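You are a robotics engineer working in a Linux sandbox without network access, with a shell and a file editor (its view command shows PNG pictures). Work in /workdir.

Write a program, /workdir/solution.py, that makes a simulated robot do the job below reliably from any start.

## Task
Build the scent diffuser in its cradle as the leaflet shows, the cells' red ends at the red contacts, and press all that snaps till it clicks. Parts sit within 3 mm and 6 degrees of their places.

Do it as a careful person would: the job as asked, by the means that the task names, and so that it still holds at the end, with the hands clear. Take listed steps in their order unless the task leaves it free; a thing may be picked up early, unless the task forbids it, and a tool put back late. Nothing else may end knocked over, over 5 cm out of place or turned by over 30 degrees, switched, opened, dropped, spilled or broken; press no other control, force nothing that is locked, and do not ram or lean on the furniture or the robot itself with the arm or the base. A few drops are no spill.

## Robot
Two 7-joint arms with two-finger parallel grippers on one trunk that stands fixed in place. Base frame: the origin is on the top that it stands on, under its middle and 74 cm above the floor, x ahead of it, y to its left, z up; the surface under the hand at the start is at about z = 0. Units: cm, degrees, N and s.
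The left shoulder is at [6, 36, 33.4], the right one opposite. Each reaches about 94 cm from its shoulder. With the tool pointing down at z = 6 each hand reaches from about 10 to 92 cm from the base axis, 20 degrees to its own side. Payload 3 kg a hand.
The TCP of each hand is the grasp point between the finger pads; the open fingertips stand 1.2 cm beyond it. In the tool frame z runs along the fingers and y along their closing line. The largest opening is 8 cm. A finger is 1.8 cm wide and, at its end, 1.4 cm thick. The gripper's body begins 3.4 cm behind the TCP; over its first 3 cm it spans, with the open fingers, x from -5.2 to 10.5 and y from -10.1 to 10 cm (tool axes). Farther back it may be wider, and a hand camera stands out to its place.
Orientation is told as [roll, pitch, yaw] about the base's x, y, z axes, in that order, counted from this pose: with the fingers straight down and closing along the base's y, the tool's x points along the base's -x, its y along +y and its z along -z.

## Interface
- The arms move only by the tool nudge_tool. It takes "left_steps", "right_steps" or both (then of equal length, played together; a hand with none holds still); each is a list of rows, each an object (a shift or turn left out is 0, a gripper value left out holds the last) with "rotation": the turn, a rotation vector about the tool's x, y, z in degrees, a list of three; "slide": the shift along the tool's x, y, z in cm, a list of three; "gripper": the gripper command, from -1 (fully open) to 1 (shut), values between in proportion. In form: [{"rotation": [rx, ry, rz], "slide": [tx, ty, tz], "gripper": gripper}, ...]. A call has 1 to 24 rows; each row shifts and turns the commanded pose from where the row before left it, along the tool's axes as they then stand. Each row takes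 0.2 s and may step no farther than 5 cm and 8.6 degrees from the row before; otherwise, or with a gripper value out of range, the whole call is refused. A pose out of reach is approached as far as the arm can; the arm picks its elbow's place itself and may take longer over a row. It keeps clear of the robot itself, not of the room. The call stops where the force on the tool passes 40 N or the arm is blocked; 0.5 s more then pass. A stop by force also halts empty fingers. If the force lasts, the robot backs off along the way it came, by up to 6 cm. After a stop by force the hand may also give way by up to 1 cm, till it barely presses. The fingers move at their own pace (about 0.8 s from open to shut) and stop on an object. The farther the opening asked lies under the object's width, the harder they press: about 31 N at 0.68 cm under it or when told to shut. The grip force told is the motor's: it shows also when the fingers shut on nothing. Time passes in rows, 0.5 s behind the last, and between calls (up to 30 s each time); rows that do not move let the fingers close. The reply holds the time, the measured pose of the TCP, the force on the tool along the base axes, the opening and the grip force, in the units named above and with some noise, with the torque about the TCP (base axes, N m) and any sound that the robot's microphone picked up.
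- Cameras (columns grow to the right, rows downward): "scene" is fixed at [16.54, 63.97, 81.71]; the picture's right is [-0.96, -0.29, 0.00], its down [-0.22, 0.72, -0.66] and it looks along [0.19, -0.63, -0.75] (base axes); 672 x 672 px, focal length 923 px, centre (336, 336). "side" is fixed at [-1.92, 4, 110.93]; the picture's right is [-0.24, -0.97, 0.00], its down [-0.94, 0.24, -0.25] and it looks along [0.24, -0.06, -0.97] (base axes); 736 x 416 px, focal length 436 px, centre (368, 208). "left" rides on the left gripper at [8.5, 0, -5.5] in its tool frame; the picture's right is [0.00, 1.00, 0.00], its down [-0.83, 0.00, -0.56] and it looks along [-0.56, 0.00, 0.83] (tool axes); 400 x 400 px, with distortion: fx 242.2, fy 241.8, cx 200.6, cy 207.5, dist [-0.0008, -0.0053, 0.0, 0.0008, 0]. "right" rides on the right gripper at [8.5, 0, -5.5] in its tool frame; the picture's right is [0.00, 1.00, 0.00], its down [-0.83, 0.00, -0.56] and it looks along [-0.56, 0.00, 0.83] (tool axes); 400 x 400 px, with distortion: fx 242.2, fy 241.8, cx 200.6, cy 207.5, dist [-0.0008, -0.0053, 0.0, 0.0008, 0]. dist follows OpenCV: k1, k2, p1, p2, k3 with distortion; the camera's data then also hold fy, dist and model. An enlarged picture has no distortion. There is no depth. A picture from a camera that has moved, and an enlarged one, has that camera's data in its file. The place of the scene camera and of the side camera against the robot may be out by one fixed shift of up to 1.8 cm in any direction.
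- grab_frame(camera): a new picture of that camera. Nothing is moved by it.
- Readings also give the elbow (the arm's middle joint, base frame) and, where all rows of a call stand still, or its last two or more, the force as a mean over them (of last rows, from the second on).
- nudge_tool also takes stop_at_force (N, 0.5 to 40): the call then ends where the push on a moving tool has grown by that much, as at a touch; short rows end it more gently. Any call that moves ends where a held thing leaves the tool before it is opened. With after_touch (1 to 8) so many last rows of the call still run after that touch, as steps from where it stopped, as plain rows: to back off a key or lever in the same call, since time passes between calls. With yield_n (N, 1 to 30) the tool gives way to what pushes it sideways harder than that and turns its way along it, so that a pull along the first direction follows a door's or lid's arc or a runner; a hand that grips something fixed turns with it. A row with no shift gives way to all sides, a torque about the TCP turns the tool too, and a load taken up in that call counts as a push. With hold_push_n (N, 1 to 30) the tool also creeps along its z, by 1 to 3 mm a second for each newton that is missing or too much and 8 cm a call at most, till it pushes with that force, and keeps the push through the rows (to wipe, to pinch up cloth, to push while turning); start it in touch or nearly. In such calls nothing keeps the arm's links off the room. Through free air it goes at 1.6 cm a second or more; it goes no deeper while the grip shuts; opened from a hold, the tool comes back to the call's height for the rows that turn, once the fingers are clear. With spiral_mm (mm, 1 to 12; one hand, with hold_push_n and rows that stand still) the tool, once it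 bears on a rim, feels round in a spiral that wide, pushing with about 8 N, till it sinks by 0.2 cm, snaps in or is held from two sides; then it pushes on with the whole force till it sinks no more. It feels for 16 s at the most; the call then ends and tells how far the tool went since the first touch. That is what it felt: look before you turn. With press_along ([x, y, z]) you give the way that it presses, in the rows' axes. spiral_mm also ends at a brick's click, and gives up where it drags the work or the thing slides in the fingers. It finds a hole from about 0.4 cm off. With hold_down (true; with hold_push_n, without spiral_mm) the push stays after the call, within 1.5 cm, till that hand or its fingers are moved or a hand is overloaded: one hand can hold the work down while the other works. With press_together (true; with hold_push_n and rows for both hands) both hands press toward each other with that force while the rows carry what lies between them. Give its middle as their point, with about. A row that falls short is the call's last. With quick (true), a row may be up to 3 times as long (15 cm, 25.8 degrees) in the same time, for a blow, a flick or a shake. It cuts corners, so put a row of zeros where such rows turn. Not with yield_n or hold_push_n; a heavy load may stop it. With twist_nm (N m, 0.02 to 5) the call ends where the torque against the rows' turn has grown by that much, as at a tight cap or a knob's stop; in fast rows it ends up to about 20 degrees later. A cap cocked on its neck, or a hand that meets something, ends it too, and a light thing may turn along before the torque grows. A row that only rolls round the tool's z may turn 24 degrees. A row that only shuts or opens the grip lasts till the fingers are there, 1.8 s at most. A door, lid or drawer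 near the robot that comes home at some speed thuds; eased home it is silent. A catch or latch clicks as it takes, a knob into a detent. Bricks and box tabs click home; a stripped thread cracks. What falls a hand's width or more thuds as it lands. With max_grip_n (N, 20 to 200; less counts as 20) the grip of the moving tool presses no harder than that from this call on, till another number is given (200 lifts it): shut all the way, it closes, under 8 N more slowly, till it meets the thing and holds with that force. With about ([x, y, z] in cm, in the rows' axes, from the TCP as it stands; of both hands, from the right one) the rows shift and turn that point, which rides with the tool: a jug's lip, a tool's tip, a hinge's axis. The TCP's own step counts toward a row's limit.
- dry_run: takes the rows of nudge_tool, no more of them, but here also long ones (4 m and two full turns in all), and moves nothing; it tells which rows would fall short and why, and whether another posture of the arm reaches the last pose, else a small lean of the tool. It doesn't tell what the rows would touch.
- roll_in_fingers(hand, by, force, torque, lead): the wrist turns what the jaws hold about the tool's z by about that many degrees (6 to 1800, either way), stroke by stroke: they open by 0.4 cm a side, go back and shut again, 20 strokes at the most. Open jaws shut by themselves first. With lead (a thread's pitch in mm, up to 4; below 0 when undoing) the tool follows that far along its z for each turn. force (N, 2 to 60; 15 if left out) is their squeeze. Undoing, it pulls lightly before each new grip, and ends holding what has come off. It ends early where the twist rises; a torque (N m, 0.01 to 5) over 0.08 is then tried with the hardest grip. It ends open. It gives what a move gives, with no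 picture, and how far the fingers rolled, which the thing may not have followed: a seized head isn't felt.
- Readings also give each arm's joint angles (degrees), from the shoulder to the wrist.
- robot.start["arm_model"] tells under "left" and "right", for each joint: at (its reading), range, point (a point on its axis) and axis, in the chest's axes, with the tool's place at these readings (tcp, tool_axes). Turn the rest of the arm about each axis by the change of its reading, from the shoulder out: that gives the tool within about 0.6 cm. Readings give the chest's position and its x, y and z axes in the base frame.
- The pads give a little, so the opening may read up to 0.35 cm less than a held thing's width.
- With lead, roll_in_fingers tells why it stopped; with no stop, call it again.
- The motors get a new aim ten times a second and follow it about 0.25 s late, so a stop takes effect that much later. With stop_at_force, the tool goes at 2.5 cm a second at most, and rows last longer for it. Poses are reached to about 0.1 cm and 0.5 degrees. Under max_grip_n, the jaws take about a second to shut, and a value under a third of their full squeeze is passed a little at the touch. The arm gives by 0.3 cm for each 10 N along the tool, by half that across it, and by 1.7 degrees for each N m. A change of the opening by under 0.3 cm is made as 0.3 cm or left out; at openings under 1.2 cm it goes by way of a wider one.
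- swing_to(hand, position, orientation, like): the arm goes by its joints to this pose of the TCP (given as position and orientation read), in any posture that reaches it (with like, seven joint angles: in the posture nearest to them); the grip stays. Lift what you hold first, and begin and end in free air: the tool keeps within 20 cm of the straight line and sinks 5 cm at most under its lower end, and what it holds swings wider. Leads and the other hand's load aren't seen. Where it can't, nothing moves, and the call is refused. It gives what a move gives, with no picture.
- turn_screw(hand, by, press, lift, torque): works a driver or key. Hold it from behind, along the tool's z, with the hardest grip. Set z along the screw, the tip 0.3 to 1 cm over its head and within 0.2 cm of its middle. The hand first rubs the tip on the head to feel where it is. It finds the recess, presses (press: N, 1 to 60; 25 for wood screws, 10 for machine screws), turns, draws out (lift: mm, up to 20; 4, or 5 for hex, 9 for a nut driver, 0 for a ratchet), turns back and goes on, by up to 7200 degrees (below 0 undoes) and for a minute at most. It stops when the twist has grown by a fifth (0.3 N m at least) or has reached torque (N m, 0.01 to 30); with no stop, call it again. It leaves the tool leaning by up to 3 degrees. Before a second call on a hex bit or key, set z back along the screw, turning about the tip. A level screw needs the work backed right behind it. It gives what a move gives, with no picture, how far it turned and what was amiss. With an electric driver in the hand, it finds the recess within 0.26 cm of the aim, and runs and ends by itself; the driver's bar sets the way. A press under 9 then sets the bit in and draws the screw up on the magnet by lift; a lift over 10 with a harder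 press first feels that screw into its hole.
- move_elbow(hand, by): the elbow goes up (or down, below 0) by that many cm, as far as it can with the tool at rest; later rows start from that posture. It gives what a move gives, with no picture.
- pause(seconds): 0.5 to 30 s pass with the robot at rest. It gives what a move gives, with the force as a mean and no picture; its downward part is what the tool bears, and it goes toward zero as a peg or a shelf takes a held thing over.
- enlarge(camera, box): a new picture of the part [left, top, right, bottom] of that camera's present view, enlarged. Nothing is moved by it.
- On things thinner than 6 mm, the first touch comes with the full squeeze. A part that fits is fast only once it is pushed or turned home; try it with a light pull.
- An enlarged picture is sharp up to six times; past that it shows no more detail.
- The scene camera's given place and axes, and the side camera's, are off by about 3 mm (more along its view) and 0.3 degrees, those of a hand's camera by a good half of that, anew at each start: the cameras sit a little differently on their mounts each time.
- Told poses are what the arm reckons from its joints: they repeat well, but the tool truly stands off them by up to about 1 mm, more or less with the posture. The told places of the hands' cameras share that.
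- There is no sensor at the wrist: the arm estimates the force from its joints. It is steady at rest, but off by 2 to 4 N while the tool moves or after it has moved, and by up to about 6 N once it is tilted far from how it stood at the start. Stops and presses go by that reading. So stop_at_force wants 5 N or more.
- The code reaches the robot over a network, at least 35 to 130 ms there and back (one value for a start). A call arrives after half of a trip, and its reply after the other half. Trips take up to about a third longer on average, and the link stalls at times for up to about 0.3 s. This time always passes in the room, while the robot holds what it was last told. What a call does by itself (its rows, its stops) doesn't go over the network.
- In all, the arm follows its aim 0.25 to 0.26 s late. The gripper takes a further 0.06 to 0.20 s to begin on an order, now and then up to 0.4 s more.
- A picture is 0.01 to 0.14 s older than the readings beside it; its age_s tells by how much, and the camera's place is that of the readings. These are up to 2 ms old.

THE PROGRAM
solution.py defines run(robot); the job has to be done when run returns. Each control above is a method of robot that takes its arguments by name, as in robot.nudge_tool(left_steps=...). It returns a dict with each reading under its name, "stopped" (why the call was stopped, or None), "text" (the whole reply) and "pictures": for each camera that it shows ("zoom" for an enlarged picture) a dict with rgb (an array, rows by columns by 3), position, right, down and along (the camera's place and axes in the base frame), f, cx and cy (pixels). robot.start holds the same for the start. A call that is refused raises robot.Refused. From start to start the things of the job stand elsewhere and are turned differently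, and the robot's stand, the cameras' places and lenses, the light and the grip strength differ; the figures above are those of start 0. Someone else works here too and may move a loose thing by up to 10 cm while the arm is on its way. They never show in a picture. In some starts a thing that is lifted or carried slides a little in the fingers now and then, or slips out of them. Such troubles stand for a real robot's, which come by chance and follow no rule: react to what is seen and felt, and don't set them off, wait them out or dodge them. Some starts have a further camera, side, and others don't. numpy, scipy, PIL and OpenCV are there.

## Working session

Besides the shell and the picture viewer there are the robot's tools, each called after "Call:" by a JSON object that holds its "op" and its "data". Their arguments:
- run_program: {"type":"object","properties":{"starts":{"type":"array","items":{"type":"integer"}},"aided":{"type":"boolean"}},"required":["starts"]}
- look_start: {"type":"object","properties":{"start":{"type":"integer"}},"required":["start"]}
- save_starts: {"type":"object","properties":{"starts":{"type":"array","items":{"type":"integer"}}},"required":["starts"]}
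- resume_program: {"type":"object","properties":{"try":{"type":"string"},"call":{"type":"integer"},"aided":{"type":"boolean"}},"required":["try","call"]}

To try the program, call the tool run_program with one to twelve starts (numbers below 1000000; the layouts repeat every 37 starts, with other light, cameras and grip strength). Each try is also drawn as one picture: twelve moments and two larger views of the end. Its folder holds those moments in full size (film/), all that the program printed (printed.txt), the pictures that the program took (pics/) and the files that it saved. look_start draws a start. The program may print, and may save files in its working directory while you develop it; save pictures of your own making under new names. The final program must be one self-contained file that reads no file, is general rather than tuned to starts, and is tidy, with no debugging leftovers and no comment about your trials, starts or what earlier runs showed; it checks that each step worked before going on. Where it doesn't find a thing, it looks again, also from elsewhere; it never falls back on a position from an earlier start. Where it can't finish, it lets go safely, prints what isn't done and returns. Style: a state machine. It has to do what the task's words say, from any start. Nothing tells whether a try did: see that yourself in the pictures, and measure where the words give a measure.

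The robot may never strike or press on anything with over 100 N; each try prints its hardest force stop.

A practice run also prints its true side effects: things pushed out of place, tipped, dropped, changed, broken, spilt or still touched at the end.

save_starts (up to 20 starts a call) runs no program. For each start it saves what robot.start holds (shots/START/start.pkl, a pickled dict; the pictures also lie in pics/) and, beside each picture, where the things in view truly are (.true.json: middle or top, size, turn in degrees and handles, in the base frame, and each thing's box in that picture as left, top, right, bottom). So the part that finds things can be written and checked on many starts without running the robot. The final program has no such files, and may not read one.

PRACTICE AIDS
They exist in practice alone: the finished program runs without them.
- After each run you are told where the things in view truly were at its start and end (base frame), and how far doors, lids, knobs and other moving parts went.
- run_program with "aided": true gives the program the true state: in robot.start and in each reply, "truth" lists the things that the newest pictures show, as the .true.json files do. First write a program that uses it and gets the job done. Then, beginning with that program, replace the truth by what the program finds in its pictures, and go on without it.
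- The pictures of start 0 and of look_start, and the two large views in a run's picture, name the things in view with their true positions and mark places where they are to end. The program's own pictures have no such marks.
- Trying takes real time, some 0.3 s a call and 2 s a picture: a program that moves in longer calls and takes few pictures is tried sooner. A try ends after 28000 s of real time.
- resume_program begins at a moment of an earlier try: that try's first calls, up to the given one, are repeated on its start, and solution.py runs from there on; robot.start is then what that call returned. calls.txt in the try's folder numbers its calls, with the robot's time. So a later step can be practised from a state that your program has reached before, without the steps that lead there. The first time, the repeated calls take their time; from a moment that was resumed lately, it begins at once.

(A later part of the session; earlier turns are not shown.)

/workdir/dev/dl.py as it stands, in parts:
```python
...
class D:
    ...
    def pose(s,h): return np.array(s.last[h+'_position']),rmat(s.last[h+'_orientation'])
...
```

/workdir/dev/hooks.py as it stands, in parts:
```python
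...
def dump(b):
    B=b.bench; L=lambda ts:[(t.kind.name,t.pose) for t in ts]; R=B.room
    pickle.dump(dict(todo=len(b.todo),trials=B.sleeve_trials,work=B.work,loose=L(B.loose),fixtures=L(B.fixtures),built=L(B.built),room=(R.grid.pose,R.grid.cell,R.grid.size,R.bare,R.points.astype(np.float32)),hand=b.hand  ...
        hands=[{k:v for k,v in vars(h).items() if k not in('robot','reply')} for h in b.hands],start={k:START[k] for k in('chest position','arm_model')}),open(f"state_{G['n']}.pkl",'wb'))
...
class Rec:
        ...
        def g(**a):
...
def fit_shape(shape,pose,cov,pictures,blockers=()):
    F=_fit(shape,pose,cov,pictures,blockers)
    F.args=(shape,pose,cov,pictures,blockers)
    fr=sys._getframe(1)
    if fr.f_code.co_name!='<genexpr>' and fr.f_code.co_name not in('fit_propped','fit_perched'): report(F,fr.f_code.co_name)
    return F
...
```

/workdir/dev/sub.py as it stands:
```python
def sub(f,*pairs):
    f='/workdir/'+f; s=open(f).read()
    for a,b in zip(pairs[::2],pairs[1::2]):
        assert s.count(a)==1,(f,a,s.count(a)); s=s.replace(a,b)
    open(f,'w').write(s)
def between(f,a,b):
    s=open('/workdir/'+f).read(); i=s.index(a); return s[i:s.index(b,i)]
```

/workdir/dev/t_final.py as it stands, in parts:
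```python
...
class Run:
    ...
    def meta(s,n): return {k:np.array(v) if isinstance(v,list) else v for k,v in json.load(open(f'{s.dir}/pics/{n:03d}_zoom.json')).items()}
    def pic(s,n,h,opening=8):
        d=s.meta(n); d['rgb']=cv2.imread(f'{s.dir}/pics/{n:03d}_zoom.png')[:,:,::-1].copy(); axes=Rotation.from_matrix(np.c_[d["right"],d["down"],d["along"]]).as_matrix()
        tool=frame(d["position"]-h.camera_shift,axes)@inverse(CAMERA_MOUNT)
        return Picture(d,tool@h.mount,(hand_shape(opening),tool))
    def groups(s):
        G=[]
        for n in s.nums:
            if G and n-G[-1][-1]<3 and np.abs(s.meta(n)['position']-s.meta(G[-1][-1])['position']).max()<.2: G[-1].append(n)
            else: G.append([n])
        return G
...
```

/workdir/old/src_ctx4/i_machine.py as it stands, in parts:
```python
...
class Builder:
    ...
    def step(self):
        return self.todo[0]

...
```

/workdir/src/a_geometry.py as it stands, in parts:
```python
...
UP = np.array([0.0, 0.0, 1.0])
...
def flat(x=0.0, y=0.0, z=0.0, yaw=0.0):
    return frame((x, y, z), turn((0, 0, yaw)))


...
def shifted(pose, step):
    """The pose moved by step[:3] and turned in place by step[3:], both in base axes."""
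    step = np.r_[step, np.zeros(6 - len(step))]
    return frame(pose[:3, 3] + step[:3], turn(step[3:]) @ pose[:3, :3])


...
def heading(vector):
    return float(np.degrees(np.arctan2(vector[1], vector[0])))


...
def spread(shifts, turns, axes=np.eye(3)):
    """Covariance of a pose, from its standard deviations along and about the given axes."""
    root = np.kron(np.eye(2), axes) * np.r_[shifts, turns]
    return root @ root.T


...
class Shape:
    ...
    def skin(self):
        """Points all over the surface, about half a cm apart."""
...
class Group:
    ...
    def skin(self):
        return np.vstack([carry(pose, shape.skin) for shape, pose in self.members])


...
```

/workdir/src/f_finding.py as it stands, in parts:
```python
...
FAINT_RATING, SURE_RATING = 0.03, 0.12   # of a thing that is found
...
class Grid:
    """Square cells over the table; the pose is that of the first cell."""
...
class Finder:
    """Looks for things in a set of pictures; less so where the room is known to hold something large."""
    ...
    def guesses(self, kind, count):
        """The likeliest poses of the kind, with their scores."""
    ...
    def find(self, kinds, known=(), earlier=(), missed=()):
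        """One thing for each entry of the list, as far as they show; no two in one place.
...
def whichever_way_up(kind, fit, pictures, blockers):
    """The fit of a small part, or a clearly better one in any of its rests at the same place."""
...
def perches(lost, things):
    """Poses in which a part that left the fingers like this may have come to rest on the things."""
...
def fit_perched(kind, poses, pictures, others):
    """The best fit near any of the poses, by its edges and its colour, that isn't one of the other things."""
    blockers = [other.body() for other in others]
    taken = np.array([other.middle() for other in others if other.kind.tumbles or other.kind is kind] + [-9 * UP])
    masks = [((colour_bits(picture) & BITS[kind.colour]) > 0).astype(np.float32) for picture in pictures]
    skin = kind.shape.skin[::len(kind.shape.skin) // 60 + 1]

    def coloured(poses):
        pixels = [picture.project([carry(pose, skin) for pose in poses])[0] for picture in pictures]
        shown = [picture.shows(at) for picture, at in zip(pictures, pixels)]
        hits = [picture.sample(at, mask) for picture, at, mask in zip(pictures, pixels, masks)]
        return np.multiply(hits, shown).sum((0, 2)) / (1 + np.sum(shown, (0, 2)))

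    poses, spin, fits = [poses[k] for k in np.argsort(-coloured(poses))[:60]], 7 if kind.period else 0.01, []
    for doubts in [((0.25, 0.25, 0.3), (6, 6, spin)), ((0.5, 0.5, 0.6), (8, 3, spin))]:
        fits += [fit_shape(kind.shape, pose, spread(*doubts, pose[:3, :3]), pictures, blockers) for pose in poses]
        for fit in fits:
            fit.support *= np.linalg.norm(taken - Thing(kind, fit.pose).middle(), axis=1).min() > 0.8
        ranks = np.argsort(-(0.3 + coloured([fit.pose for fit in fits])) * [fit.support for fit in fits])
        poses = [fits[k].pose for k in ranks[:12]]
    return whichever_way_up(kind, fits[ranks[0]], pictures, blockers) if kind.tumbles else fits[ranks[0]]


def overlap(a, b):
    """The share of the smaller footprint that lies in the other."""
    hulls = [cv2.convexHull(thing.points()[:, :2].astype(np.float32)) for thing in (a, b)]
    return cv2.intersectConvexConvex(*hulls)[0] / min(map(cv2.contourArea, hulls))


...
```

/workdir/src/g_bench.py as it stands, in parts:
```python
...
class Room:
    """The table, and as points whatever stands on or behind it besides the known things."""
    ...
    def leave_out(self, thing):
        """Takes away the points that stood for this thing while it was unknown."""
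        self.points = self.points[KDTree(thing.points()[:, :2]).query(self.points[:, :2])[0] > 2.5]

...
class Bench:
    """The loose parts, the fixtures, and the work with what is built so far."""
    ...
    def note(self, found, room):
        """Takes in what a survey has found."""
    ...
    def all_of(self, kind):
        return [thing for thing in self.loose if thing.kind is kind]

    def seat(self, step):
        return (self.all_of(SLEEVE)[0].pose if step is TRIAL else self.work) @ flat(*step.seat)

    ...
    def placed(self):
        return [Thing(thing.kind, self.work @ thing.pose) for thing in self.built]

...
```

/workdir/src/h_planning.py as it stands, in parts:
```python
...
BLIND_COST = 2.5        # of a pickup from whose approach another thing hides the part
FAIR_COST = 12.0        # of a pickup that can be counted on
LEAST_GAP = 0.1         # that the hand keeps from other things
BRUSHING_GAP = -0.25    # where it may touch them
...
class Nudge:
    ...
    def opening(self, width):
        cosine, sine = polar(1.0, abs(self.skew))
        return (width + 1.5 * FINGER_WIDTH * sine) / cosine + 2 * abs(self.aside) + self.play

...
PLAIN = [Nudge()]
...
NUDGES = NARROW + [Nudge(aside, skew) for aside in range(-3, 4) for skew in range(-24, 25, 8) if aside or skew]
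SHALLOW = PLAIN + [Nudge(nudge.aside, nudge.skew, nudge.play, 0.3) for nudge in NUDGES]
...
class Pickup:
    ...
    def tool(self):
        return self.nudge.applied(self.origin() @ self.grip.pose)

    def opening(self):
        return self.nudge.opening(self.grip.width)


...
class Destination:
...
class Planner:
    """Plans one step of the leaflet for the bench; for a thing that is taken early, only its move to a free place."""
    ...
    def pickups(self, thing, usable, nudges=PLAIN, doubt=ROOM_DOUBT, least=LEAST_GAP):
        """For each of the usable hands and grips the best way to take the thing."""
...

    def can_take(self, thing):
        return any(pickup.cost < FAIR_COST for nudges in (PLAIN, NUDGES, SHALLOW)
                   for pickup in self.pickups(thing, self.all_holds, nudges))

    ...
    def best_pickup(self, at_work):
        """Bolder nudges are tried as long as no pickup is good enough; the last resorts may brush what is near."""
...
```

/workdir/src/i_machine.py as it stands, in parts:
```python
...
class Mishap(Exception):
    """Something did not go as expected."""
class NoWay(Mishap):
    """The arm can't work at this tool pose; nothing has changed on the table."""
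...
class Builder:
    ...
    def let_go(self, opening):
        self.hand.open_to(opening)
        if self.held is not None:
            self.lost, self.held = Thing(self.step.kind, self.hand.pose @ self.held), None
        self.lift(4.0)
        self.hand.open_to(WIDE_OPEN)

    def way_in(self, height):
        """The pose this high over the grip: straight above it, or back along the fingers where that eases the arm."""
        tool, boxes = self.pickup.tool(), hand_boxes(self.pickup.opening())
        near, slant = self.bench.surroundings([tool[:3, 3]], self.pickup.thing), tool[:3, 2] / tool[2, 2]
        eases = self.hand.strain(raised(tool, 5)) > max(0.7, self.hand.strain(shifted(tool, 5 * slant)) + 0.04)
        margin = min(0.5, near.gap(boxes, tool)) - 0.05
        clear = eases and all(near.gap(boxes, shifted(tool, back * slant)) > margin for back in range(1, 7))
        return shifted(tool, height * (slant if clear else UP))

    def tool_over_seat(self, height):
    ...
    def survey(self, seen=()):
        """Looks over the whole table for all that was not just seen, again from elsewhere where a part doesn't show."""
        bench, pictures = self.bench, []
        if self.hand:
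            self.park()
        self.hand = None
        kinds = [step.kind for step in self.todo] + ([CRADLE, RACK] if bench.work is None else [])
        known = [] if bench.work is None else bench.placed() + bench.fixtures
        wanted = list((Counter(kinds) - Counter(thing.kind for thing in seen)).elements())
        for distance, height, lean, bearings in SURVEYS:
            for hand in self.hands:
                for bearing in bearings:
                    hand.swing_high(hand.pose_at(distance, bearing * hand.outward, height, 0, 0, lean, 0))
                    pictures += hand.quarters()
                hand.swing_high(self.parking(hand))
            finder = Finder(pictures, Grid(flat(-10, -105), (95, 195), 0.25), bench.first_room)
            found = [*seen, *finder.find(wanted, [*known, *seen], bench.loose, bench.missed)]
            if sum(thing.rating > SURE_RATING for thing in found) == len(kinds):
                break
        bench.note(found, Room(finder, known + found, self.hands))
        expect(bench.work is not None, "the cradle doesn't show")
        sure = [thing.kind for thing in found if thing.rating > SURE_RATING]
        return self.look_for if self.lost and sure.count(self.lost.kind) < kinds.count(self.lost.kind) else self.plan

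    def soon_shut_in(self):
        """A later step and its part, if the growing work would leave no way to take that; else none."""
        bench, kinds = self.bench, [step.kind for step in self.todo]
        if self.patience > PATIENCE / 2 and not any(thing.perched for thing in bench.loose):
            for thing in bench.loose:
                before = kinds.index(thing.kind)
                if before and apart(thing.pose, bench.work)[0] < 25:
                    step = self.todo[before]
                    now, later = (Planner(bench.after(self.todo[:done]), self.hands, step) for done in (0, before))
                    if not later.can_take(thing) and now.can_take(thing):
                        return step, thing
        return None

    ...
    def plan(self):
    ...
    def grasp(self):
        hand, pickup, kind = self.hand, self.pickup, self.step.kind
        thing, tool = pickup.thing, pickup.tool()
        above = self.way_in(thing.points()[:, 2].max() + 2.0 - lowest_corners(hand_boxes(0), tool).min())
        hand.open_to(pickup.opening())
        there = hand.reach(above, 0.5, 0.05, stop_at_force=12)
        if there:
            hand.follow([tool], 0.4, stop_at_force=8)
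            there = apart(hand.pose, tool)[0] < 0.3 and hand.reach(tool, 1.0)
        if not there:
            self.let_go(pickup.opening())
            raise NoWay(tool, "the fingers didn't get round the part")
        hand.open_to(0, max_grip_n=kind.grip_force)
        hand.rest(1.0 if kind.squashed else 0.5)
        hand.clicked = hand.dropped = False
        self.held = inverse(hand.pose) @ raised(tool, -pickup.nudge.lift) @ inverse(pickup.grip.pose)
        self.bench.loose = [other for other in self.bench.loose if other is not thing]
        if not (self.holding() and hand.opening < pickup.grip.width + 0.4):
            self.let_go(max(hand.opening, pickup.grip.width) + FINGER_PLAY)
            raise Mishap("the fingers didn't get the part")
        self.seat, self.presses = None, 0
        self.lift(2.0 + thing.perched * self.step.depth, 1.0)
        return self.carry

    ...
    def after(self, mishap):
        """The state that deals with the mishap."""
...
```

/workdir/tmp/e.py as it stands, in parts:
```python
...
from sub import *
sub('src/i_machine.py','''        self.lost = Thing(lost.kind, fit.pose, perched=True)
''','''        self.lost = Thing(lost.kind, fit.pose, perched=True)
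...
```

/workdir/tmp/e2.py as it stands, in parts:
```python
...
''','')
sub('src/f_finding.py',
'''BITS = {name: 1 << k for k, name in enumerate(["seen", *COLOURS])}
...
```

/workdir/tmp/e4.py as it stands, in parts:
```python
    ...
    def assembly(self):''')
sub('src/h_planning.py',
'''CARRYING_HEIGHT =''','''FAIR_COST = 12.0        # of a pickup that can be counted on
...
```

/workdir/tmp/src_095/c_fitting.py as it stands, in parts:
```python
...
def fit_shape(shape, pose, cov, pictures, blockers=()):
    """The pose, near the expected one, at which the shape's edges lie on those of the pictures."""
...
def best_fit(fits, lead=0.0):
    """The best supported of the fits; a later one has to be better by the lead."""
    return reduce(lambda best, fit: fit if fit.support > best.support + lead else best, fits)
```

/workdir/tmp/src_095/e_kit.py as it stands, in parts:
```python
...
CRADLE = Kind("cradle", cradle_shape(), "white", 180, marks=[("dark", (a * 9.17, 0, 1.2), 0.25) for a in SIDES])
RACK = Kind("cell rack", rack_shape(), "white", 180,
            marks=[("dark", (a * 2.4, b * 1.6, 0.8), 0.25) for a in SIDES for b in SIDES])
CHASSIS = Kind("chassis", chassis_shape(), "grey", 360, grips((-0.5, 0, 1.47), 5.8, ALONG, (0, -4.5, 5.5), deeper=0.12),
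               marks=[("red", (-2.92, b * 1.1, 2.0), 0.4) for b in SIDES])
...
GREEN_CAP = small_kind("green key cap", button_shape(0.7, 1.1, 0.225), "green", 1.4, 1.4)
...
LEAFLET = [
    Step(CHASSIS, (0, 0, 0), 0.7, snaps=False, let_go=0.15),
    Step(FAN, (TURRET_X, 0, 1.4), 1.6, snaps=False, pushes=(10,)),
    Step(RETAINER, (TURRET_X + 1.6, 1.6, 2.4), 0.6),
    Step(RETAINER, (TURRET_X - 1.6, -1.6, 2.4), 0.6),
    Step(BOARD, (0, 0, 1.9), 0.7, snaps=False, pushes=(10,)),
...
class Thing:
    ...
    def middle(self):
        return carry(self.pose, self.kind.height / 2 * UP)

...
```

View /workdir/tmp/v.png

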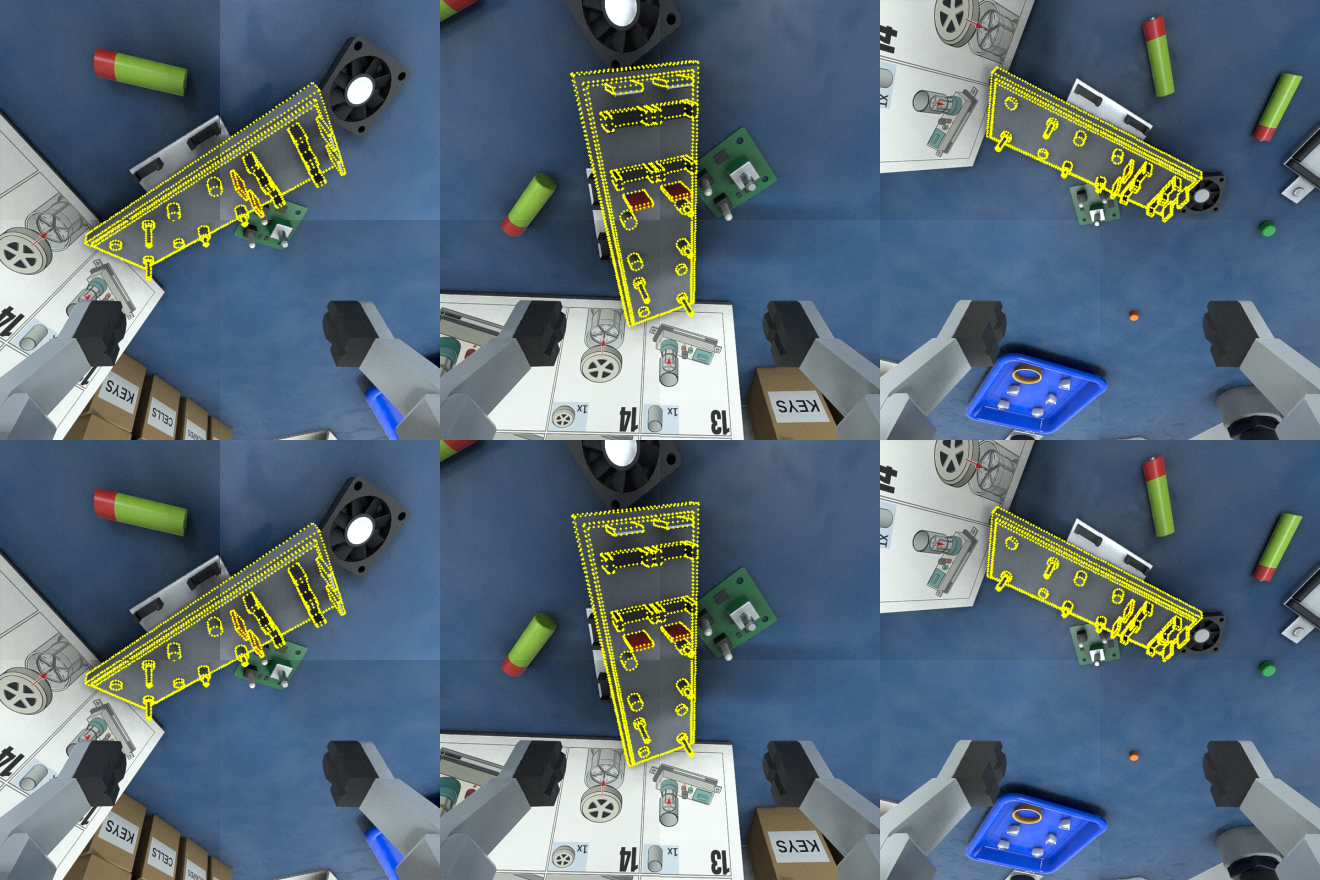

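```bash
cd /workdir/dev; cat > t_10030b.py <<'E'
from t_final import *
R=Run('096_start10030'); G={g[0]:g for g in R.groups()}
def load(name):
    D=pickle.load(open(f'/workdir/tmp/{name}.pkl','rb')); K={k.name:k for k in globals().values() if isinstance(k,Kind)}; L=lambda ts:[Thing(K[n],p) for n,p in ts]; B=Bench()
    B.work,B.loose,B.fixtures,B.built=D['work'],L(D['loose']),L(D['fixtures']),L(D['built']); Q=B.room=Room.__new__(Room); Q.grid=Grid.__new__(Grid); Q.grid.pose,Q.grid.cell,Q.grid.size,Q.bare,Q.points=D['room']; return B
b=load('state_10030b'); others=b.placed()+b.fixtures+b.loose; h=R.hands[1]
P=[R.pic(n,h) for k in (260,267,277) for n in G[k]]
def one(a):
    t0=time.time(); poses=list(perches(Thing(CHASSIS,flat(*a)),others)); fit=fit_perched(CHASSIS,poses,P,others)
    print(a,len(poses),np.median(poses,axis=0)[:3,3],round(fit.support,2),fit.pose[:3,3],round(heading(fit.pose[:3,0])),fit.pose[:3,2],round(time.time()-t0),flush=True); return fit
if __name__=='__main__':
    from multiprocessing import Pool
    cv2.setNumThreads(1)
    with Pool(2) as Q: fits=Q.map(one,[(49.5,-29,0,4),(48,-28.5,6,-3),(48,-28.5,6,-18),(48,-28.5,6,-35)],1)
    ch=Thing(CHASSIS,best_fit(fits).pose,perched=True); b.room.leave_out(ch); b.loose.append(ch); pickle.dump(ch.pose,open('/workdir/tmp/ch.pkl','wb'))
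    p=Planner(b,R.hands,LEAFLET[0]).best_pickup(None); print('pickup',p and (p.cost,p.hand.side,p.tool()[:3,3],p.tool()[:3,2],vars(p.nudge)))
E
time OMP_NUM_THREADS=1 python t_10030b.py
```

```text
(48, -28.5, 6, -3) 4197 [ 48.   -28.5    1.45] 0.28 [ 53.53 -28.78   1.41] 5 [0.05 0.37 0.93] 75
(49.5, -29, 0, 4) 4202 [ 49.5 -29.    1.4] 0.34 [ 51.85 -28.91   1.45] 4 [-0.02  0.37  0.93] 75
(48, -28.5, 6, -18) 4156 [ 48.   -28.5    1.47] 0.28 [ 53.53 -28.78   1.41] 5 [0.05 0.37 0.93] 75
(48, -28.5, 6, -35) 4123 [ 48.   -28.5    1.46] 0.53 [ 49.01 -29.07   1.39] 4 [0.   0.37 0.93] 75
pickup (np.float64(1.0607749755234064), 'left', array([ 44.03, -28.88,   2.9 ]), array([ 0.14, -0.35, -0.93]), {'aside': 0, 'skew': 0, 'play': 0.7, 'lift': 0})
real	2m31.631s
user	4m57.228s
sys	0m0.392s
```

```bash
cd /workdir/dev; python - <<'E'
from sub import *
sub('src/f_finding.py',
between('src/f_finding.py','    poses, spin, fits = [poses[k]','\n\ndef overlap'),
'''    def fit_from(pose, shifts, tilts):
        cov = spread(shifts, (*tilts, 7 if kind.period else 0.01), pose[:3, :3])
        fit = fit_shape(kind.shape, pose, cov, pictures, blockers)
        fit.support *= np.linalg.norm(taken - Thing(kind, fit.pose).middle(), axis=1).min() > 0.8
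        return fit

    def best_first(fits):
        merits = (0.3 + coloured([fit.pose for fit in fits])) * [fit.support for fit in fits]
        return [fits[k] for k in np.argsort(-merits)]

    fits = best_first([fit_from(poses[k], (0.25, 0.25, 0.3), (6, 6)) for k in np.argsort(-coloured(poses))[:60]])
    fits = best_first(fits + [fit_from(fit.pose, (0.5, 0.5, 0.6), (8, 3)) for fit in fits[:12]])
    if kind.tumbles:
        return whichever_way_up(kind, fits[0], pictures, blockers)
    slides = np.arange(skin[:, 0].min(), skin[:, 0].max(), 0.4)   # a long part's sides fit anywhere along it
    return best_first(fits + [fit_from(fits[0].pose @ flat(x), (0.25, 0.15, 0.2), (2, 3)) for x in slides])[0]
''')
sub('src/i_machine.py',
'''        sure = [thing.kind for thing in found if thing.rating > SURE_RATING]
''','''        sure, kind = [thing.kind for thing in found if thing.rating > SURE_RATING], self.step.kind
        if self.pickup and self.pickup.thing.kind is kind and not (self.lost or bench.all_of(kind)):
            self.lost = Thing(kind, finder.guesses(kind, 1)[0][1])   # not found below the fingers: try by its colour
''')
E
sed -i 's/(48,-28.5,6,-18),(48,-28.5,6,-35)//' t_10030b.py
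time OMP_NUM_THREADS=1 python t_10030b.py; sed -n 140,160p ../runs/096_start10030/calls.txt | tr '\n' ';'; echo; sed -n 905,990p ../runs/096_start10021/calls.txt | sed 's/_tool//' | tr '\n' ';'
```

```text
(48, -28.5, 6, -3) 4197 [ 48.   -28.5    1.45] 0.53 [ 49.   -29.07   1.4 ] 4 [0.   0.37 0.93] 112
(49.5, -29, 0, 4) 4202 [ 49.5 -29.    1.4] 0.53 [ 49.01 -29.07   1.39] 4 [0.   0.37 0.93] 112
pickup (np.float64(1.0505007236491777), 'left', array([ 44.02, -28.88,   2.91]), array([ 0.14, -0.35, -0.93]), {'aside': 0, 'skew': 0, 'play': 0.7, 'lift': 0})
140 176.5 s nudge_tool;141 176.6 s enlarge;142 176.7 s enlarge;143 176.8 s enlarge;144 176.9 s enlarge;145 178.7 s nudge_tool;146 178.8 s enlarge;147 178.9 s enlarge;148 179.1 s enlarge;149 179.2 s enlarge;150 181.1 s nudge_tool;151 181.2 s enlarge;152 181.3 s enlarge;153 181.4 s enlarge;154 181.6 s enlarge;155 183.5 s nudge_tool;156 187.5 s nudge_tool;157 187.6 s enlarge;158 187.7 s enlarge;159 187.8 s enlarge;160 187.9 s enlarge;
905 884.5 s nudge;906 885.3 s nudge;907 886.8 s nudge;908 887.9 s pause;909 889.0 s nudge;910 889.1 s enlarge;911 889.2 s enlarge;912 889.4 s enlarge;913 889.5 s enlarge;914 891.2 s move_elbow;915 891.4 s dry_run;916 892.2 s nudge;917 892.8 s nudge;918 894.0 s pause;919 895.2 s nudge;920 896.5 s nudge;921 897.7 s nudge;922 898.7 s move_elbow;923 899.0 s dry_run;924 900.1 s nudge;925 905.5 s nudge;926 908.8 s nudge;927 911.0 s swing_to;928 913.9 s swing_to;929 917.9 s nudge;930 918.0 s enlarge;931 918.1 s enlarge;932 918.2 s enlarge;933 918.4 s enlarge;934 920.3 s nudge;935 920.4 s enlarge;936 920.5 s enlarge;937 920.7 s enlarge;938 920.8 s enlarge;939 923.4 s nudge;940 923.5 s enlarge;941 923.7 s enlarge;942 923.8 s enlarge;943 923.9 s enlarge;944 925.8 s nudge;945 925.9 s enlarge;946 926.0 s enlarge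;947 926.1 s enlarge;948 926.2 s enlarge;949 928.2 s nudge;950 932.8 s nudge;951 932.9 s enlarge;952 933.0 s enlarge;953 933.2 s enlarge;954 933.3 s enlarge;955 935.1 s nudge;956 935.2 s enlarge;957 935.4 s enlarge;958 935.5 s enlarge;959 935.6 s enlarge;960 938.2 s nudge;961 938.4 s enlarge;962 938.5 s enlarge;963 938.6 s enlarge;964 938.7 s enlarge;965 940.6 s nudge;966 940.7 s enlarge;967 940.8 s enlarge;968 941.0 s enlarge;969 941.1 s enlarge;970 943.2 s nudge;971 957.2 s move_elbow;972 957.4 s dry_run;973 961.6 s nudge;974 962.4 s nudge;975 962.5 s enlarge;976 962.7 s enlarge;977 962.8 s enlarge;978 963.0 s enlarge;979 967.6 s move_elbow;980 967.8 s dry_run;981 968.6 s nudge;982 973.0 s nudge;983 975.9 s swing_to;984 976.8 s move_elbow;985 977.0 s dry_run;986 982.4 s nudge;987 985.5 s nudge;988 986.9 s nudge;989 987.7 s nudge;990 987.8 s enlarge;
real	1m53.976s
user	3m42.938s
sys	0m0.296s
```

```bash
cd /workdir/dev; python - <<'E'
from sub import *
sub('src/h_planning.py',
'''FAIR_COST = 12.0        # of a pickup that can be counted on
''','''EASY_COST = 7.0         # of a pickup that can be counted on
FAIR_COST = 12.0        # of a pickup that is likely to work
''',
'''    def can_take(self, thing):
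        return any(pickup.cost < FAIR_COST for nudges''','''    def can_take(self, thing, ceiling=FAIR_COST):
        return any(pickup.cost < ceiling for nudges''')
sub('src/i_machine.py',
'''                    if not later.can_take(thing) and now.can_take(thing):
''','''                    if any(not later.can_take(thing, then) and now.can_take(thing, first)
                           for first, then in [(EASY_COST - 2, EASY_COST), (FAIR_COST, FAIR_COST)]):
''',
'would leave no way to take that','would leave no good way to take that')
E
cat > t_10000.py <<'E'
from t_final import *
R=Run('096_start10000'); G={g[0]:g for g in R.groups()}
first=[k for k in G if len(G[k])==4 and R.meta(k)['position'][2]>45][0]; kinds=[s.kind for s in LEAFLET]; b=Bench()
F=Finder(R.survey(first),Grid(flat(-10,-105),(95,195),.25)); found=F.find(kinds+[CRADLE,RACK]); b.note(found,Room(F,found,R.hands))
th=b.all_of(GREEN_CAP)[0]
for n in (0,1,7,8,10):
    P=Planner(b.after(LEAFLET[:n]),R.hands,LEAFLET[10]); print(n,[round(min((p.cost for p in P.pickups(th,P.all_holds,N)),default=99),1) for N in (PLAIN,NUDGES,SHALLOW)],flush=True)
E
cat > p_10030.py <<'E'
def patch(b):
    b.plan(); b.bench.loose.remove(b.pickup.thing); b.lost=Thing(CHASSIS,flat(48,-28.5,6,-3))
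    b.destination=Destination(0,np.eye(4),True); b.seat=b.bench.seat(b.step); n=len(b.todo); plan=b.plan
    def plan_(): return b.finish if len(b.todo)<n else plan()
    plan_.__name__='plan'; b.plan=plan_
    return b.survey
E
(OMP_NUM_THREADS=1 python t_10000.py > ../tmp/o2.txt 2>&1; OMP_NUM_THREADS=1 python t_plan.py > ../tmp/o3.txt 2>&1 ) > /dev/null 2>&1 &
cd ..; sed -n 125,141p runs/096_start10030/calls.txt | tr '\n' ';'; ./build.sh tmp/state_10030.pkl dev/p_10030.py
```

```text
125 155.4 s dry_run;126 156.8 s nudge_tool;127 158.8 s nudge_tool;128 159.9 s pause;129 161.3 s nudge_tool;130 162.7 s nudge_tool;131 163.7 s nudge_tool;132 164.6 s move_elbow;133 164.7 s dry_run;134 168.9 s nudge_tool;135 173.5 s nudge_tool;136 173.6 s enlarge;137 173.7 s enlarge;138 173.8 s enlarge;139 173.9 s enlarge;140 176.5 s nudge_tool;141 176.6 s enlarge;2630 solution.py
```

Call:
{"op": "resume_program", "data": {"try": "096_start10030", "call": 140, "aided": true}}

```text
start 10030: the program ran to its end; ended at 1092 s after 569 calls; force stops 0; side effects: none; picture: runs/098_start10030/film.png
truly, at the start (base frame, cm): diffuser chassis middle [21.4, -19.1, 1.6], turned -148.0 degrees; small fan middle [37.8, -30.2, 0.5], turned -146.0 degrees; circuit board middle [46.2, -24.1, 1.4], turned 41.0 degrees; filter pad middle [43.7, -47.3, 0.5], turned 65.0 degrees; scented tube bundle middle [43.8, -81.0, 3.4], turned 80.0 degrees; fan retainer middle [38.2, -51.5, 0.5], turned -98.0 degrees; fan retainer middle [33.0, -11.2, 0.5], turned 11.0 degrees; battery cell middle [37.8, -39.2, 0.7], turned 111.0 degrees; battery cell middle [48.2, -37.3, 0.7], turned -42.0 degrees; diffuser cover middle [16.1, -67.8, 1.7], turned -114.0 degrees; battery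 hatch middle [16.6, -49.7, 0.8], turned -156.0 degrees; speed knob middle [52.2, -47.4, 0.8], turned -73.0 degrees; green key cap middle [28.7, -30.6, 0.6], turned -139.0 degrees; red key cap middle [51.9, -54.3, 0.6], turned -9.0 degrees; turret cup middle [57.8, -79.1, 1.7], turned -90.0 degrees; clear sleeve middle [21.8, -83.7, 2.8], turned 55.0 degrees
truly, at the end (base frame, cm): diffuser chassis middle [49.5, -27.6, 2.4], turned 4.0 degrees; small fan middle [37.8, -30.2, 0.5], turned -146.0 degrees; circuit board middle [46.1, -22.8, 1.4], turned 37.0 degrees; filter pad middle [43.7, -47.3, 0.5], turned 65.0 degrees; scented tube bundle middle [43.8, -81.0, 3.4], turned 80.0 degrees; fan retainer middle [38.2, -51.5, 0.5], turned -98.0 degrees; fan retainer middle [33.0, -11.2, 0.5], turned 11.0 degrees; battery cell middle [37.8, -39.2, 0.7], turned 111.0 degrees; battery cell middle [48.2, -37.3, 0.7], turned -42.0 degrees; diffuser cover middle [16.1, -67.8, 1.7], turned -114.0 degrees; battery hatch middle [16.6, -49.7, 0.8], turned -156.0 degrees; speed knob middle [52.2, -47.4, 0.8], turned -73.0 degrees; green key cap middle [28.7, -30.6, 0.6], turned -139.0 degrees; red key cap middle [51.9, -54.3, 0.6], turned -9.0 degrees; turret cup middle [57.8, -79.1, 1.7], turned -90.0 degrees; clear sleeve middle [21.8, -83.7, 2.8], turned 55.0 degrees
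Not done: chassis, fan, fan retainer, fan retainer, circuit board, cell, cell, cover, battery hatch, red key cap, green key cap, speed knob, filter pad, turret cup, tube bundle, clear sleeve, vent cap
```

```bash
cd /workdir; cut -c1-260 runs/098_start10030/log.txt | head -70; cat tmp/o2.txt tmp/o3.txt
```

```text
== step 0 chassis call 0 t 0 real 2
  found 16/17 in 46s retainer(33,-11)0.55 cap(52,-54)0.50 retainer(38,-51)0.49 cap(29,-31)0.48 cap(45,-64)0.46 knob(52,-47)0.43 hatch(17,-50)0.42 cover(16,-68)0.39 sleeve(25,-86)0.38 cell(38,-39)0.36 cell(48,-37)0.35 pad(44,-47)0.34 fan(38,-30)0.32 bundle(44,-
  found 16/17 in 50s retainer(33,-11)0.53 retainer(38,-51)0.50 cap(52,-54)0.50 cap(45,-64)0.47 cap(29,-30)0.46 hatch(17,-50)0.39 knob(52,-47)0.37 cell(38,-39)0.37 cell(48,-37)0.37 fan(38,-30)0.34 sleeve(25,-85)0.33 cover(16,-68)0.31 pad(44,-47)0.30 bundle(44,-
    001_chassis_look_for_from s0.23 n4634 p12 d[ -0.18   0.01  -0.03 -10.2    4.02   2.63]
    002_chassis_look_for_from s0.23 n4469 p12 d[-0.26 -0.11  0.06 -1.01  0.62  1.51]
    003_chassis_look_for_from s0.26 n4597 p12 d[ 0.2   0.56 -0.11 -6.88 -2.16  6.03]
    004_chassis_look_for_from s0.24 n4322 p12 d[ 0.04  0.24 -0.35 -1.75  4.    0.74]
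    005_chassis_look_for_from s0.25 n4680 p12 d[  0.4    0.53  -0.09 -10.07  -2.93   3.63]
    006_chassis_look_for_from s0.26 n4453 p12 d[ 0.35 -0.06 -0.18 -8.48 -0.43  6.73]
    007_chassis_look_for_from s0.31 n4739 p12 d[ 0.08  0.25  0.14 -6.57  1.86  6.9 ]
    008_chassis_look_for_from s0.25 n4500 p12 d[ 0.15  0.48 -0.38 -3.74  7.41  5.7 ]
    009_chassis_look_for_from s0.22 n4568 p12 d[-0.33  0.24 -0.25 -6.36  5.87  3.38]
    010_chassis_look_for_from s0.24 n4397 p12 d[-0.08 -0.08  0.08 -4.4  -5.27  3.58]
    011_chassis_look_for_from s0.26 n4518 p12 d[-0.27  0.17  0.37 -6.37 -6.34  6.88]
    012_chassis_look_for_from s0.22 n4607 p12 d[ 0.53  0.29  0.07 -3.44 -2.25  1.14]
    013_chassis_look_for_from s0.24 n4337 p12 d[-0.23  0.15  0.09 -7.35 -1.92  4.99]
    014_chassis_look_for_from s0.21 n4119 p12 d[ 0.08  0.24 -0.26 -3.07 -3.07 -1.91]
    015_chassis_look_for_from s0.24 n4677 p12 d[-0.28 -0.09  0.11 -2.82 -5.82  5.62]
    016_chassis_look_for_from s0.25 n4741 p12 d[ 0.09  0.26 -0.2  -1.6  -3.32  6.58]
    017_chassis_look_for_from s0.27 n4536 p12 d[ -0.09  -0.04  -0.18 -11.94  -4.57   7.91]
    018_chassis_look_for_from s0.30 n4657 p12 d[ -0.03   0.23  -0.02 -14.19   5.38   6.29]
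    019_chassis_look_for_from s0.24 n4404 p12 d[-0.05  0.42 -0.14 -5.87  2.92  3.41]
    020_chassis_look_for_from s0.21 n4111 p12 d[-0.22  0.1  -0.35  1.41 -0.31 -3.24]
    021_chassis_look_for_from s0.30 n4670 p12 d[ -0.2    0.6   -0.16 -14.62   4.37   6.53]
    022_chassis_look_for_from s0.25 n4565 p12 d[-0.32  0.35 -0.35 -3.72  2.56  6.51]
    023_chassis_look_for_from s0.32 n4714 p12 d[-0.44  0.23 -0.51 -9.27 -8.16  7.65]
    024_chassis_look_for_from s0.26 n4456 p12 d[ -0.1   -0.33   0.14 -10.28  -3.74   6.69]
    025_chassis_look_for_from s0.22 n4320 p12 d[-0.22  0.32 -0.19 -3.62 -2.67 -0.54]
    026_chassis_look_for_from s0.25 n4433 p12 d[ 0.11 -0.04 -0.22 -9.25  3.83  5.95]
    027_chassis_look_for_from s0.20 n4446 p12 d[-0.16  0.15  0.33  0.47  7.32 -5.54]
    028_chassis_look_for_from s0.29 n4423 p12 d[ -0.17   0.29  -0.43 -13.19  -1.8   -7.98]
    029_chassis_look_for_from s0.23 n4365 p12 d[-0.    0.44 -0.14 -0.32  0.72 -0.63]
    030_chassis_look_for_from s0.25 n4724 p12 d[ 0.15 -0.01  0.06 -2.5   3.1   7.27]
    031_chassis_look_for_from s0.21 n4246 p12 d[-0.36 -0.02  0.13 -0.17 -4.18  2.37]
    032_chassis_look_for_from s0.19 n4476 p12 d[ 0.04 -0.04 -0.25  0.19 -1.88  5.33]
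    033_chassis_look_for_from s0.21 n4159 p12 d[-0.1  -0.14  0.24 -1.88 -4.63  4.28]
    034_chassis_look_for_from s0.21 n4462 p12 d[-0.16  0.13 -0.15 -7.52 -1.54 -4.29]
    035_chassis_look_for_from s0.25 n4423 p12 d[-0.25  0.12  0.11 -7.18  0.52 -8.29]
    036_chassis_look_for_from s0.23 n4534 p12 d[-0.19  0.55 -0.25 -0.27 -5.9  -6.95]
    037_chassis_look_for_from s0.26 n4228 p12 d[-0.3   0.07 -0.2  -6.71 -5.64  7.19]
    038_chassis_look_for_from s0.27 n4482 p12 d[-0.06  0.12  0.23 -6.33 -7.3  -7.52]
    039_chassis_look_for_from s0.24 n4305 p12 d[ 0.36 -0.32  0.29 -3.5   3.27 -5.42]
    040_chassis_look_for_from s0.25 n4579 p12 d[ 0.02 -0.01 -0.13 -9.72 -3.76  4.01]
    041_chassis_look_for_from s0.21 n4120 p12 d[ -0.07   0.39   0.03   3.44   3.15 -15.5 ]
    042_chassis_look_for_from s0.26 n4609 p12 d[ 0.02  0.6  -0.03 -8.21 -4.14 -9.  ]
    043_chassis_look_for_from s0.26 n4351 p12 d[ 0.    0.08 -0.04 -7.94 -4.7  -7.48]
    044_chassis_look_for_from s0.27 n4563 p12 d[-0.    0.59  0.16 -7.14 -6.99  7.49]
    045_chassis_look_for_from s0.25 n4598 p12 d[-0.37  0.24 -0.02 -7.49 -3.75  5.28]
    046_chassis_look_for_from s0.28 n4554 p12 d[-0.26  0.6  -0.12 -7.5  -2.6   7.7 ]
    047_chassis_look_for_from s0.18 n4508 p12 d[-0.18  0.19  0.05 -6.92 -3.34 -2.43]
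    048_chassis_look_for_from s0.19 n4537 p12 d[-0.16  0.34 -0.22  4.27 -4.56  0.92]
    049_chassis_look_for_from s0.30 n4590 p12 d[ 0.08  0.36  0.1  -4.92 -2.42 -7.61]
    050_chassis_look_for_from s0.20 n4377 p12 d[-0.19  0.15 -0.31  0.38  2.21  3.87]
    051_chassis_look_for_from s0.24 n4399 p12 d[ 0.06 -0.62  0.07  0.21 -0.12  1.47]
    052_chassis_look_for_from s0.32 n4642 p12 d[ -0.14   0.34   0.09 -14.58  -1.02  -7.94]
    053_chassis_look_for_from s0.24 n4287 p12 d[-0.03 -0.1  -0.02 -1.78 -3.32  3.17]
    054_chassis_look_for_from s0.53 n4700 p12 d[  0.64   0.46  -0.05 -20.95   1.31   7.14]
    055_chassis_look_for_from s0.19 n4348 p12 d[ 0.04 -0.11 -0.05  5.26  2.07  3.28]
    056_chassis_look_for_from s0.22 n4473 p12 d[ 0.09  0.48  0.01 -4.83  2.88 11.79]
    057_chassis_look_for_from s0.24 n4302 p12 d[ -0.09   0.3   -0.07  -9.     0.77 -11.02]
    058_chassis_look_for_from s0.23 n4509 p12 d[ -0.21   0.5   -0.14  -3.37   0.66 -10.47]
    059_chassis_look_for_from s0.20 n4175 p12 d[-0.24  0.02  0.22 -0.83 -1.4  -1.93]
    060_chassis_look_for_from s0.21 n4473 p12 d[-0.   -0.43 -0.32  2.59  1.01 -5.17]
    061_chassis_look_for_from s0.53 n4700 p12 d[ 0.   -0.    0.   -0.16 -0.01  0.02]
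    062_chassis_look_for_from s0.32 n4602 p12 d[ 0.14 -0.    0.1  -2.71 -0.16  0.13]
    063_chassis_look_for_from s0.32 n4693 p12 d[-0.21 -0.02  0.06 -2.39 -0.06  0.11]
    064_chassis_look_for_from s0.31 n4579 p12 d[ 0.    0.02  0.08 -0.56 -0.58  0.25]
    065_chassis_look_for_from s0.52 n4682 p12 d[-1.17 -0.14  0.09 -6.2  -3.1   1.24]
    066_chassis_look_for_from s0.32 n4600 p12 d[ 0.15 -0.05  0.02 -5.29 -1.08  0.95]
    067_chassis_look_for_from s0.52 n4697 p12 d[ -0.42  -0.26  -0.1  -12.11  -1.54   0.65]
0 [np.float64(1.3), np.float64(1.3), np.float64(1.3)]
1 [np.float64(1.8), np.float64(1.8), np.float64(1.8)]
7 [np.float64(4.2), np.float64(3.1), np.float64(4.2)]
8 [99, np.float64(12.5), np.float64(9.1)]
10 [99, np.float64(12.5), np.float64(9.1)]
37 []
3034 (30,-6) 27s 
112 (30,-46) 27s cap:r6/30dn-2,0,0>2
2000 (25,4) 78s 
7033 (30,-46) 52s hatc:r7/30dn-2,8,0>2
3001 (30,-6) 33s 
3039 (30,-36) 27s 
117 (30,-16) 45s 
7000 (30,-6) 41s 
3005 (30,14) 42s 
83 (30,-6) 41s 
7003 (29,-26) 36s chas:EARLY-cap-l1/38d~,l1>1
85 (30,-6) 49s 
123 (29,14) 52s 
7006 (30,4) 44s 
2012 (29,-6) 45s 
89 (30,-6) 59s 
7009 (25,-1) 90s 
91 (30,-6) 64s 
92 (29,4) 23s 
7012 (29,-6) 19s 
2018 (29,-36) 18s chas:EARLY-fan-r3/46d~,l1>2
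1020 (30,14) 39s cell:WAYEARLY-cup-l0~,l0~,r0>1
7015 (30,4) 31s 
6054 (30,4) 30s 
135 (30,4) 28s 
7018 (30,4) 31s 
1025 (30,-36) 38s 
138 (24,-1) 38s 
7021 (25,9) 76s reta:l5/8dn-3,0,0BRUSH[60. 35.]>2
103 (29,14) 34s 
141 (25,-1) 31s 
7024 (30,9) 23s 
2030 (29,14) 31s 
107 (30,-6) 28s 
7027 (30,4) 41s 
109 (29,4) 30s 
110 (29,-26) 25s 
```

```bash
cd /workdir; sed -i "s/not in('fit_propped','fit_perched')/not in('fit_propped','fit_perched','fit_from')/" dev/hooks.py; grep -v look_for_from runs/098_start10030/log.txt | cut -c1-220 | head -60; rm -f runs/098_start10030/f*look_for_from*
```

```text
== step 0 chassis call 0 t 0 real 2
  found 16/17 in 46s retainer(33,-11)0.55 cap(52,-54)0.50 retainer(38,-51)0.49 cap(29,-31)0.48 cap(45,-64)0.46 knob(52,-47)0.43 hatch(17,-50)0.42 cover(16,-68)0.39 sleeve(25,-86)0.38 cell(38,-39)0.36 cell(48,-37)0.35 pad
  found 16/17 in 50s retainer(33,-11)0.53 retainer(38,-51)0.50 cap(52,-54)0.50 cap(45,-64)0.47 cap(29,-30)0.46 hatch(17,-50)0.39 knob(52,-47)0.37 cell(38,-39)0.37 cell(48,-37)0.37 fan(38,-30)0.34 sleeve(25,-85)0.33 cover
    117_chassis_look_for_perched s0.53 n4702 p12 d[ 0.4   0.03 -0.01 -0.    0.01 -0.  ] of 4207 in 183s
  PERCH chassis s0.53 at [ 49.14 -28.51   2.7 ] y4 t21 true ['[ 49.  -28.6   2.7] y4.0 t21'] 
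  plan chassis left cost 1.7 at [ 44.15 -28.83   2.92] yaw -175 lean 25 final False call 124
     # 135  row 14 (left hand): touch  F[-1.2 -0.8  1.4] w6.21
  !! grasp: the fingers didn't get round the part call 138 t 381 (array([ 44.21, -28.87,   7.35]), 8.01, [41.4, 51.0, 18.8, 91.5, -47.2, 19.1, -80.0])
  plan chassis left cost 1.9 at [ 44.15 -28.82   2.93] yaw 5 lean 25 final False call 138
     # 147  row 14 (left hand): touch  F[0.8 0.1 1. ] w6.19
  !! grasp: the fingers didn't get round the part call 150 t 401 (array([ 44.17, -28.8 ,   7.31]), 8.01, [73.1, 49.5, -13.7, 94.9, 16.5, 12.2, 58.0])
  plan chassis right cost 1.8 at [ 44.15 -28.82   2.93] yaw 5 lean 25 final False call 150
     # 167  row 14 (right hand): touch  F[-0.5  1.4  2.5] w6.16
  !! grasp: the fingers didn't get round the part call 170 t 435 (array([ 44.15, -28.86,   7.33]), 7.96, [-39.8, 14.4, 48.9, 153.5, -87.4, 31.5, 82.4])
  plan chassis right cost 2.1 at [ 44.15 -28.83   2.92] yaw -175 lean 25 final False call 170
     # 177  row 12 (right hand): touch  F[-0.5 -0.4  1.2] w6.16
  !! grasp: the fingers didn't get round the part call 180 t 453 (array([ 44.1 , -28.84,   8.66]), 7.96, [-48.0, 12.5, 57.6, 154.5, -82.0, 31.8, -102.4])
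  plan chassis right cost 3.0 at [ 44.15 -28.83   2.92] yaw 5 lean 27 final False call 180
     # 186  row 11 (right hand): touch  F[-0.2  0.   1.2] w6.16
     ~ moved #186 grasp chassis [ 49.  -28.6   2.7] y4.0 t21 -> [ 49.2 -28.1   2.7] y6.0 t23
  !! grasp: the fingers didn't get round the part call 189 t 469 (array([ 44.2 , -28.79,   9.06]), 7.96, [0.6, 12.3, 14.9, 143.1, -26.1, 49.2, 35.4])
  plan chassis left cost 3.0 at [ 44.15 -28.82   2.93] yaw -175 lean 27 final False call 189
     # 206  row 14 (left hand): touch  F[0.6 2.9 3.5] w6.19
     ~ moved #206 grasp circuit board [ 46.2 -24.    1.4] y40.0 t0 -> [ 46.2 -23.5   1.4] y39.0 t0
  !! grasp: the fingers didn't get round the part call 209 t 503 (array([ 44.19, -28.78,   7.87]), 8.01, [25.9, 60.7, 39.2, 81.7, -10.6, 39.6, -124.9])
  plan chassis left cost 2.5 at [ 44.15 -28.79   3.02] yaw -175 lean 41 final False call 209
     # 215  row 13 (left hand): touch  F[-0.7 -1.6  1.4] w6.21
  !! grasp: the fingers didn't get round the part call 218 t 516 (array([ 44.21, -28.82,   8.67]), 8.01, [96.4, 57.7, -40.8, 98.1, -3.5, 6.6, -85.6])
  plan chassis left cost 3.2 at [ 44.15 -28.83   2.92] yaw 5 lean 27 final False call 218
     # 230  row 14 (left hand): touch  F[-1.   3.1  1.7] w6.19
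  !! grasp: the fingers didn't get round the part call 233 t 541 (array([ 44.16, -28.89,   7.9 ]), 8.01, [62.8, 52.4, -9.5, 79.6, 45.9, 47.4, 27.2])
  plan chassis right cost 3.2 at [ 44.15 -28.82   2.93] yaw -175 lean 27 final False call 233
     # 248  row 14 (right hand): touch  F[-1.7  0.9  2.6] w6.16
  !! grasp: the fingers didn't get round the part call 251 t 576 (array([ 44.08, -28.79,   7.89]), 7.96, [21.9, 14.2, -5.7, 142.5, -19.9, 47.6, -148.5])
  plan chassis right cost 2.8 at [ 44.15 -28.79   3.02] yaw -175 lean 41 final False call 251
     # 258  row 13 (right hand): touch  F[-0.1  1.2  5.1] w6.16
     ~ moved #259 grasp chassis [ 49.2 -28.1   2.7] y6.0 t23 -> [ 49.5 -27.8   2.5] y6.0 t21
  !! grasp: the fingers didn't get round the part call 261 t 590 (array([ 44.18, -28.82,   8.53]), 7.96, [28.1, 6.9, -14.6, 156.0, -128.8, 27.2, -51.4])
  plan chassis right cost 5.0 at [ 44.15 -28.8    2.97] yaw 5 lean 29 final False call 261
     # 270  row 12 (right hand): touch  F[0.5 0.3 1.7] w6.16
  !! grasp: the fingers didn't get round the part call 273 t 609 (array([ 44.09, -28.82,   8.66]), 7.96, [94.7, 30.3, -71.9, 165.2, -16.1, -7.5, 36.7])
  plan chassis left cost 5.2 at [ 44.15 -28.85   2.85] yaw -175 lean 22 final False call 273
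     # 287  row 12 (left hand): touch  F[1.3 1.4 3.2] w6.19
  !! grasp: the fingers didn't get round the part call 290 t 643 (array([ 44.17, -28.84,   8.89]), 8.01, [27.9, 55.0, 35.7, 90.5, -49.7, 26.6, -86.8])
  plan chassis left cost 5.3 at [ 44.15 -28.85   2.85] yaw 5 lean 22 final False call 290
     # 299  row 12 (left hand): touch  F[0.5 1.5 2. ] w6.19
  !! grasp: the fingers didn't get round the part call 302 t 662 (array([ 44.18, -28.77,   8.91]), 8.01, [71.7, 47.6, -12.9, 92.6, 30.7, 20.9, 43.2])
  plan chassis right cost 5.6 at [ 44.15 -28.85   2.85] yaw -175 lean 22 final False call 302
     # 318  row 11 (right hand): touch  F[-1.3 -0.2  3. ] w6.16
  !! grasp: the fingers didn't get round the part call 321 t 697 (array([ 44.13, -28.87,   8.81]), 7.96, [-7.0, 6.9, 18.7, 154.2, -59.8, 27.8, -118.5])
  plan chassis right cost 6.2 at [ 44.15 -28.85   2.85] yaw 5 lean 23 final False call 321
     # 328  row 14 (right hand): touch  F[-2.7  0.5  3. ] w6.16
  !! grasp: the fingers didn't get round the part call 331 t 714 (array([ 44.17, -28.83,   7.91]), 7.96, [7.1, 11.5, 7.9, 147.1, -32.2, 40.2, 40.5])
  plan chassis left cost 8.2 at [ 44.15 -28.8    2.97] yaw 5 lean 31 final False call 331
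     # 348  row 12 (left hand): touch  F[0.7 2.6 1.1] w6.19
     ~ moved #348 grasp circuit board [ 46.2 -23.5   1.4] y39.0 t0 -> [ 46.1 -23.    1.4] y38.0 t0
  !! grasp: the fingers didn't get round the part call 351 t 745 (array([ 44.15, -28.82,   8.43]), 8.01, [30.2, 59.7, 33.5, 77.1, 3.8, 46.9, 45.9])
  plan chassis left cost 8.1 at [ 44.15 -28.79   3.01] yaw -175 lean 35 final False call 351
     # 360  row 12 (left hand): touch  F[ 0.4 -1.1  1.8] w6.19
  !! grasp: the fingers didn't get round the part call 363 t 765 (array([ 44.23, -28.79,   8.79]), 8.01, [48.6, 47.8, 12.2, 91.4, -71.4, 24.4, -52.9])
```

```bash
cd /workdir/dev; python - <<'E'
from sub import *
sub('src/i_machine.py',
'''        """The pose this high over the grip: straight above it, or back along the fingers where that eases the arm."""
''','''        """The pose this high over the grip: up along the pads, or back along the fingers where that eases the arm."""
''',
'''        return shifted(tool, height * (slant if clear else UP))
''','''        way = slant if clear else UP - tool[2, 1] * tool[:3, 1]
        return shifted(tool, height * way / way[2])
''',
'''            self.let_go(pickup.opening())
            raise NoWay(''','''            self.let_go(pickup.opening())
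            if thing.perched:
                hand.shunned.append(tool)
                raise Mishap("the fingers may have shifted the part")
            raise NoWay(''')
E
cd ..; ./build.sh tmp/state_10030.pkl dev/p_10030.py
```

```text
2634 solution.py
```

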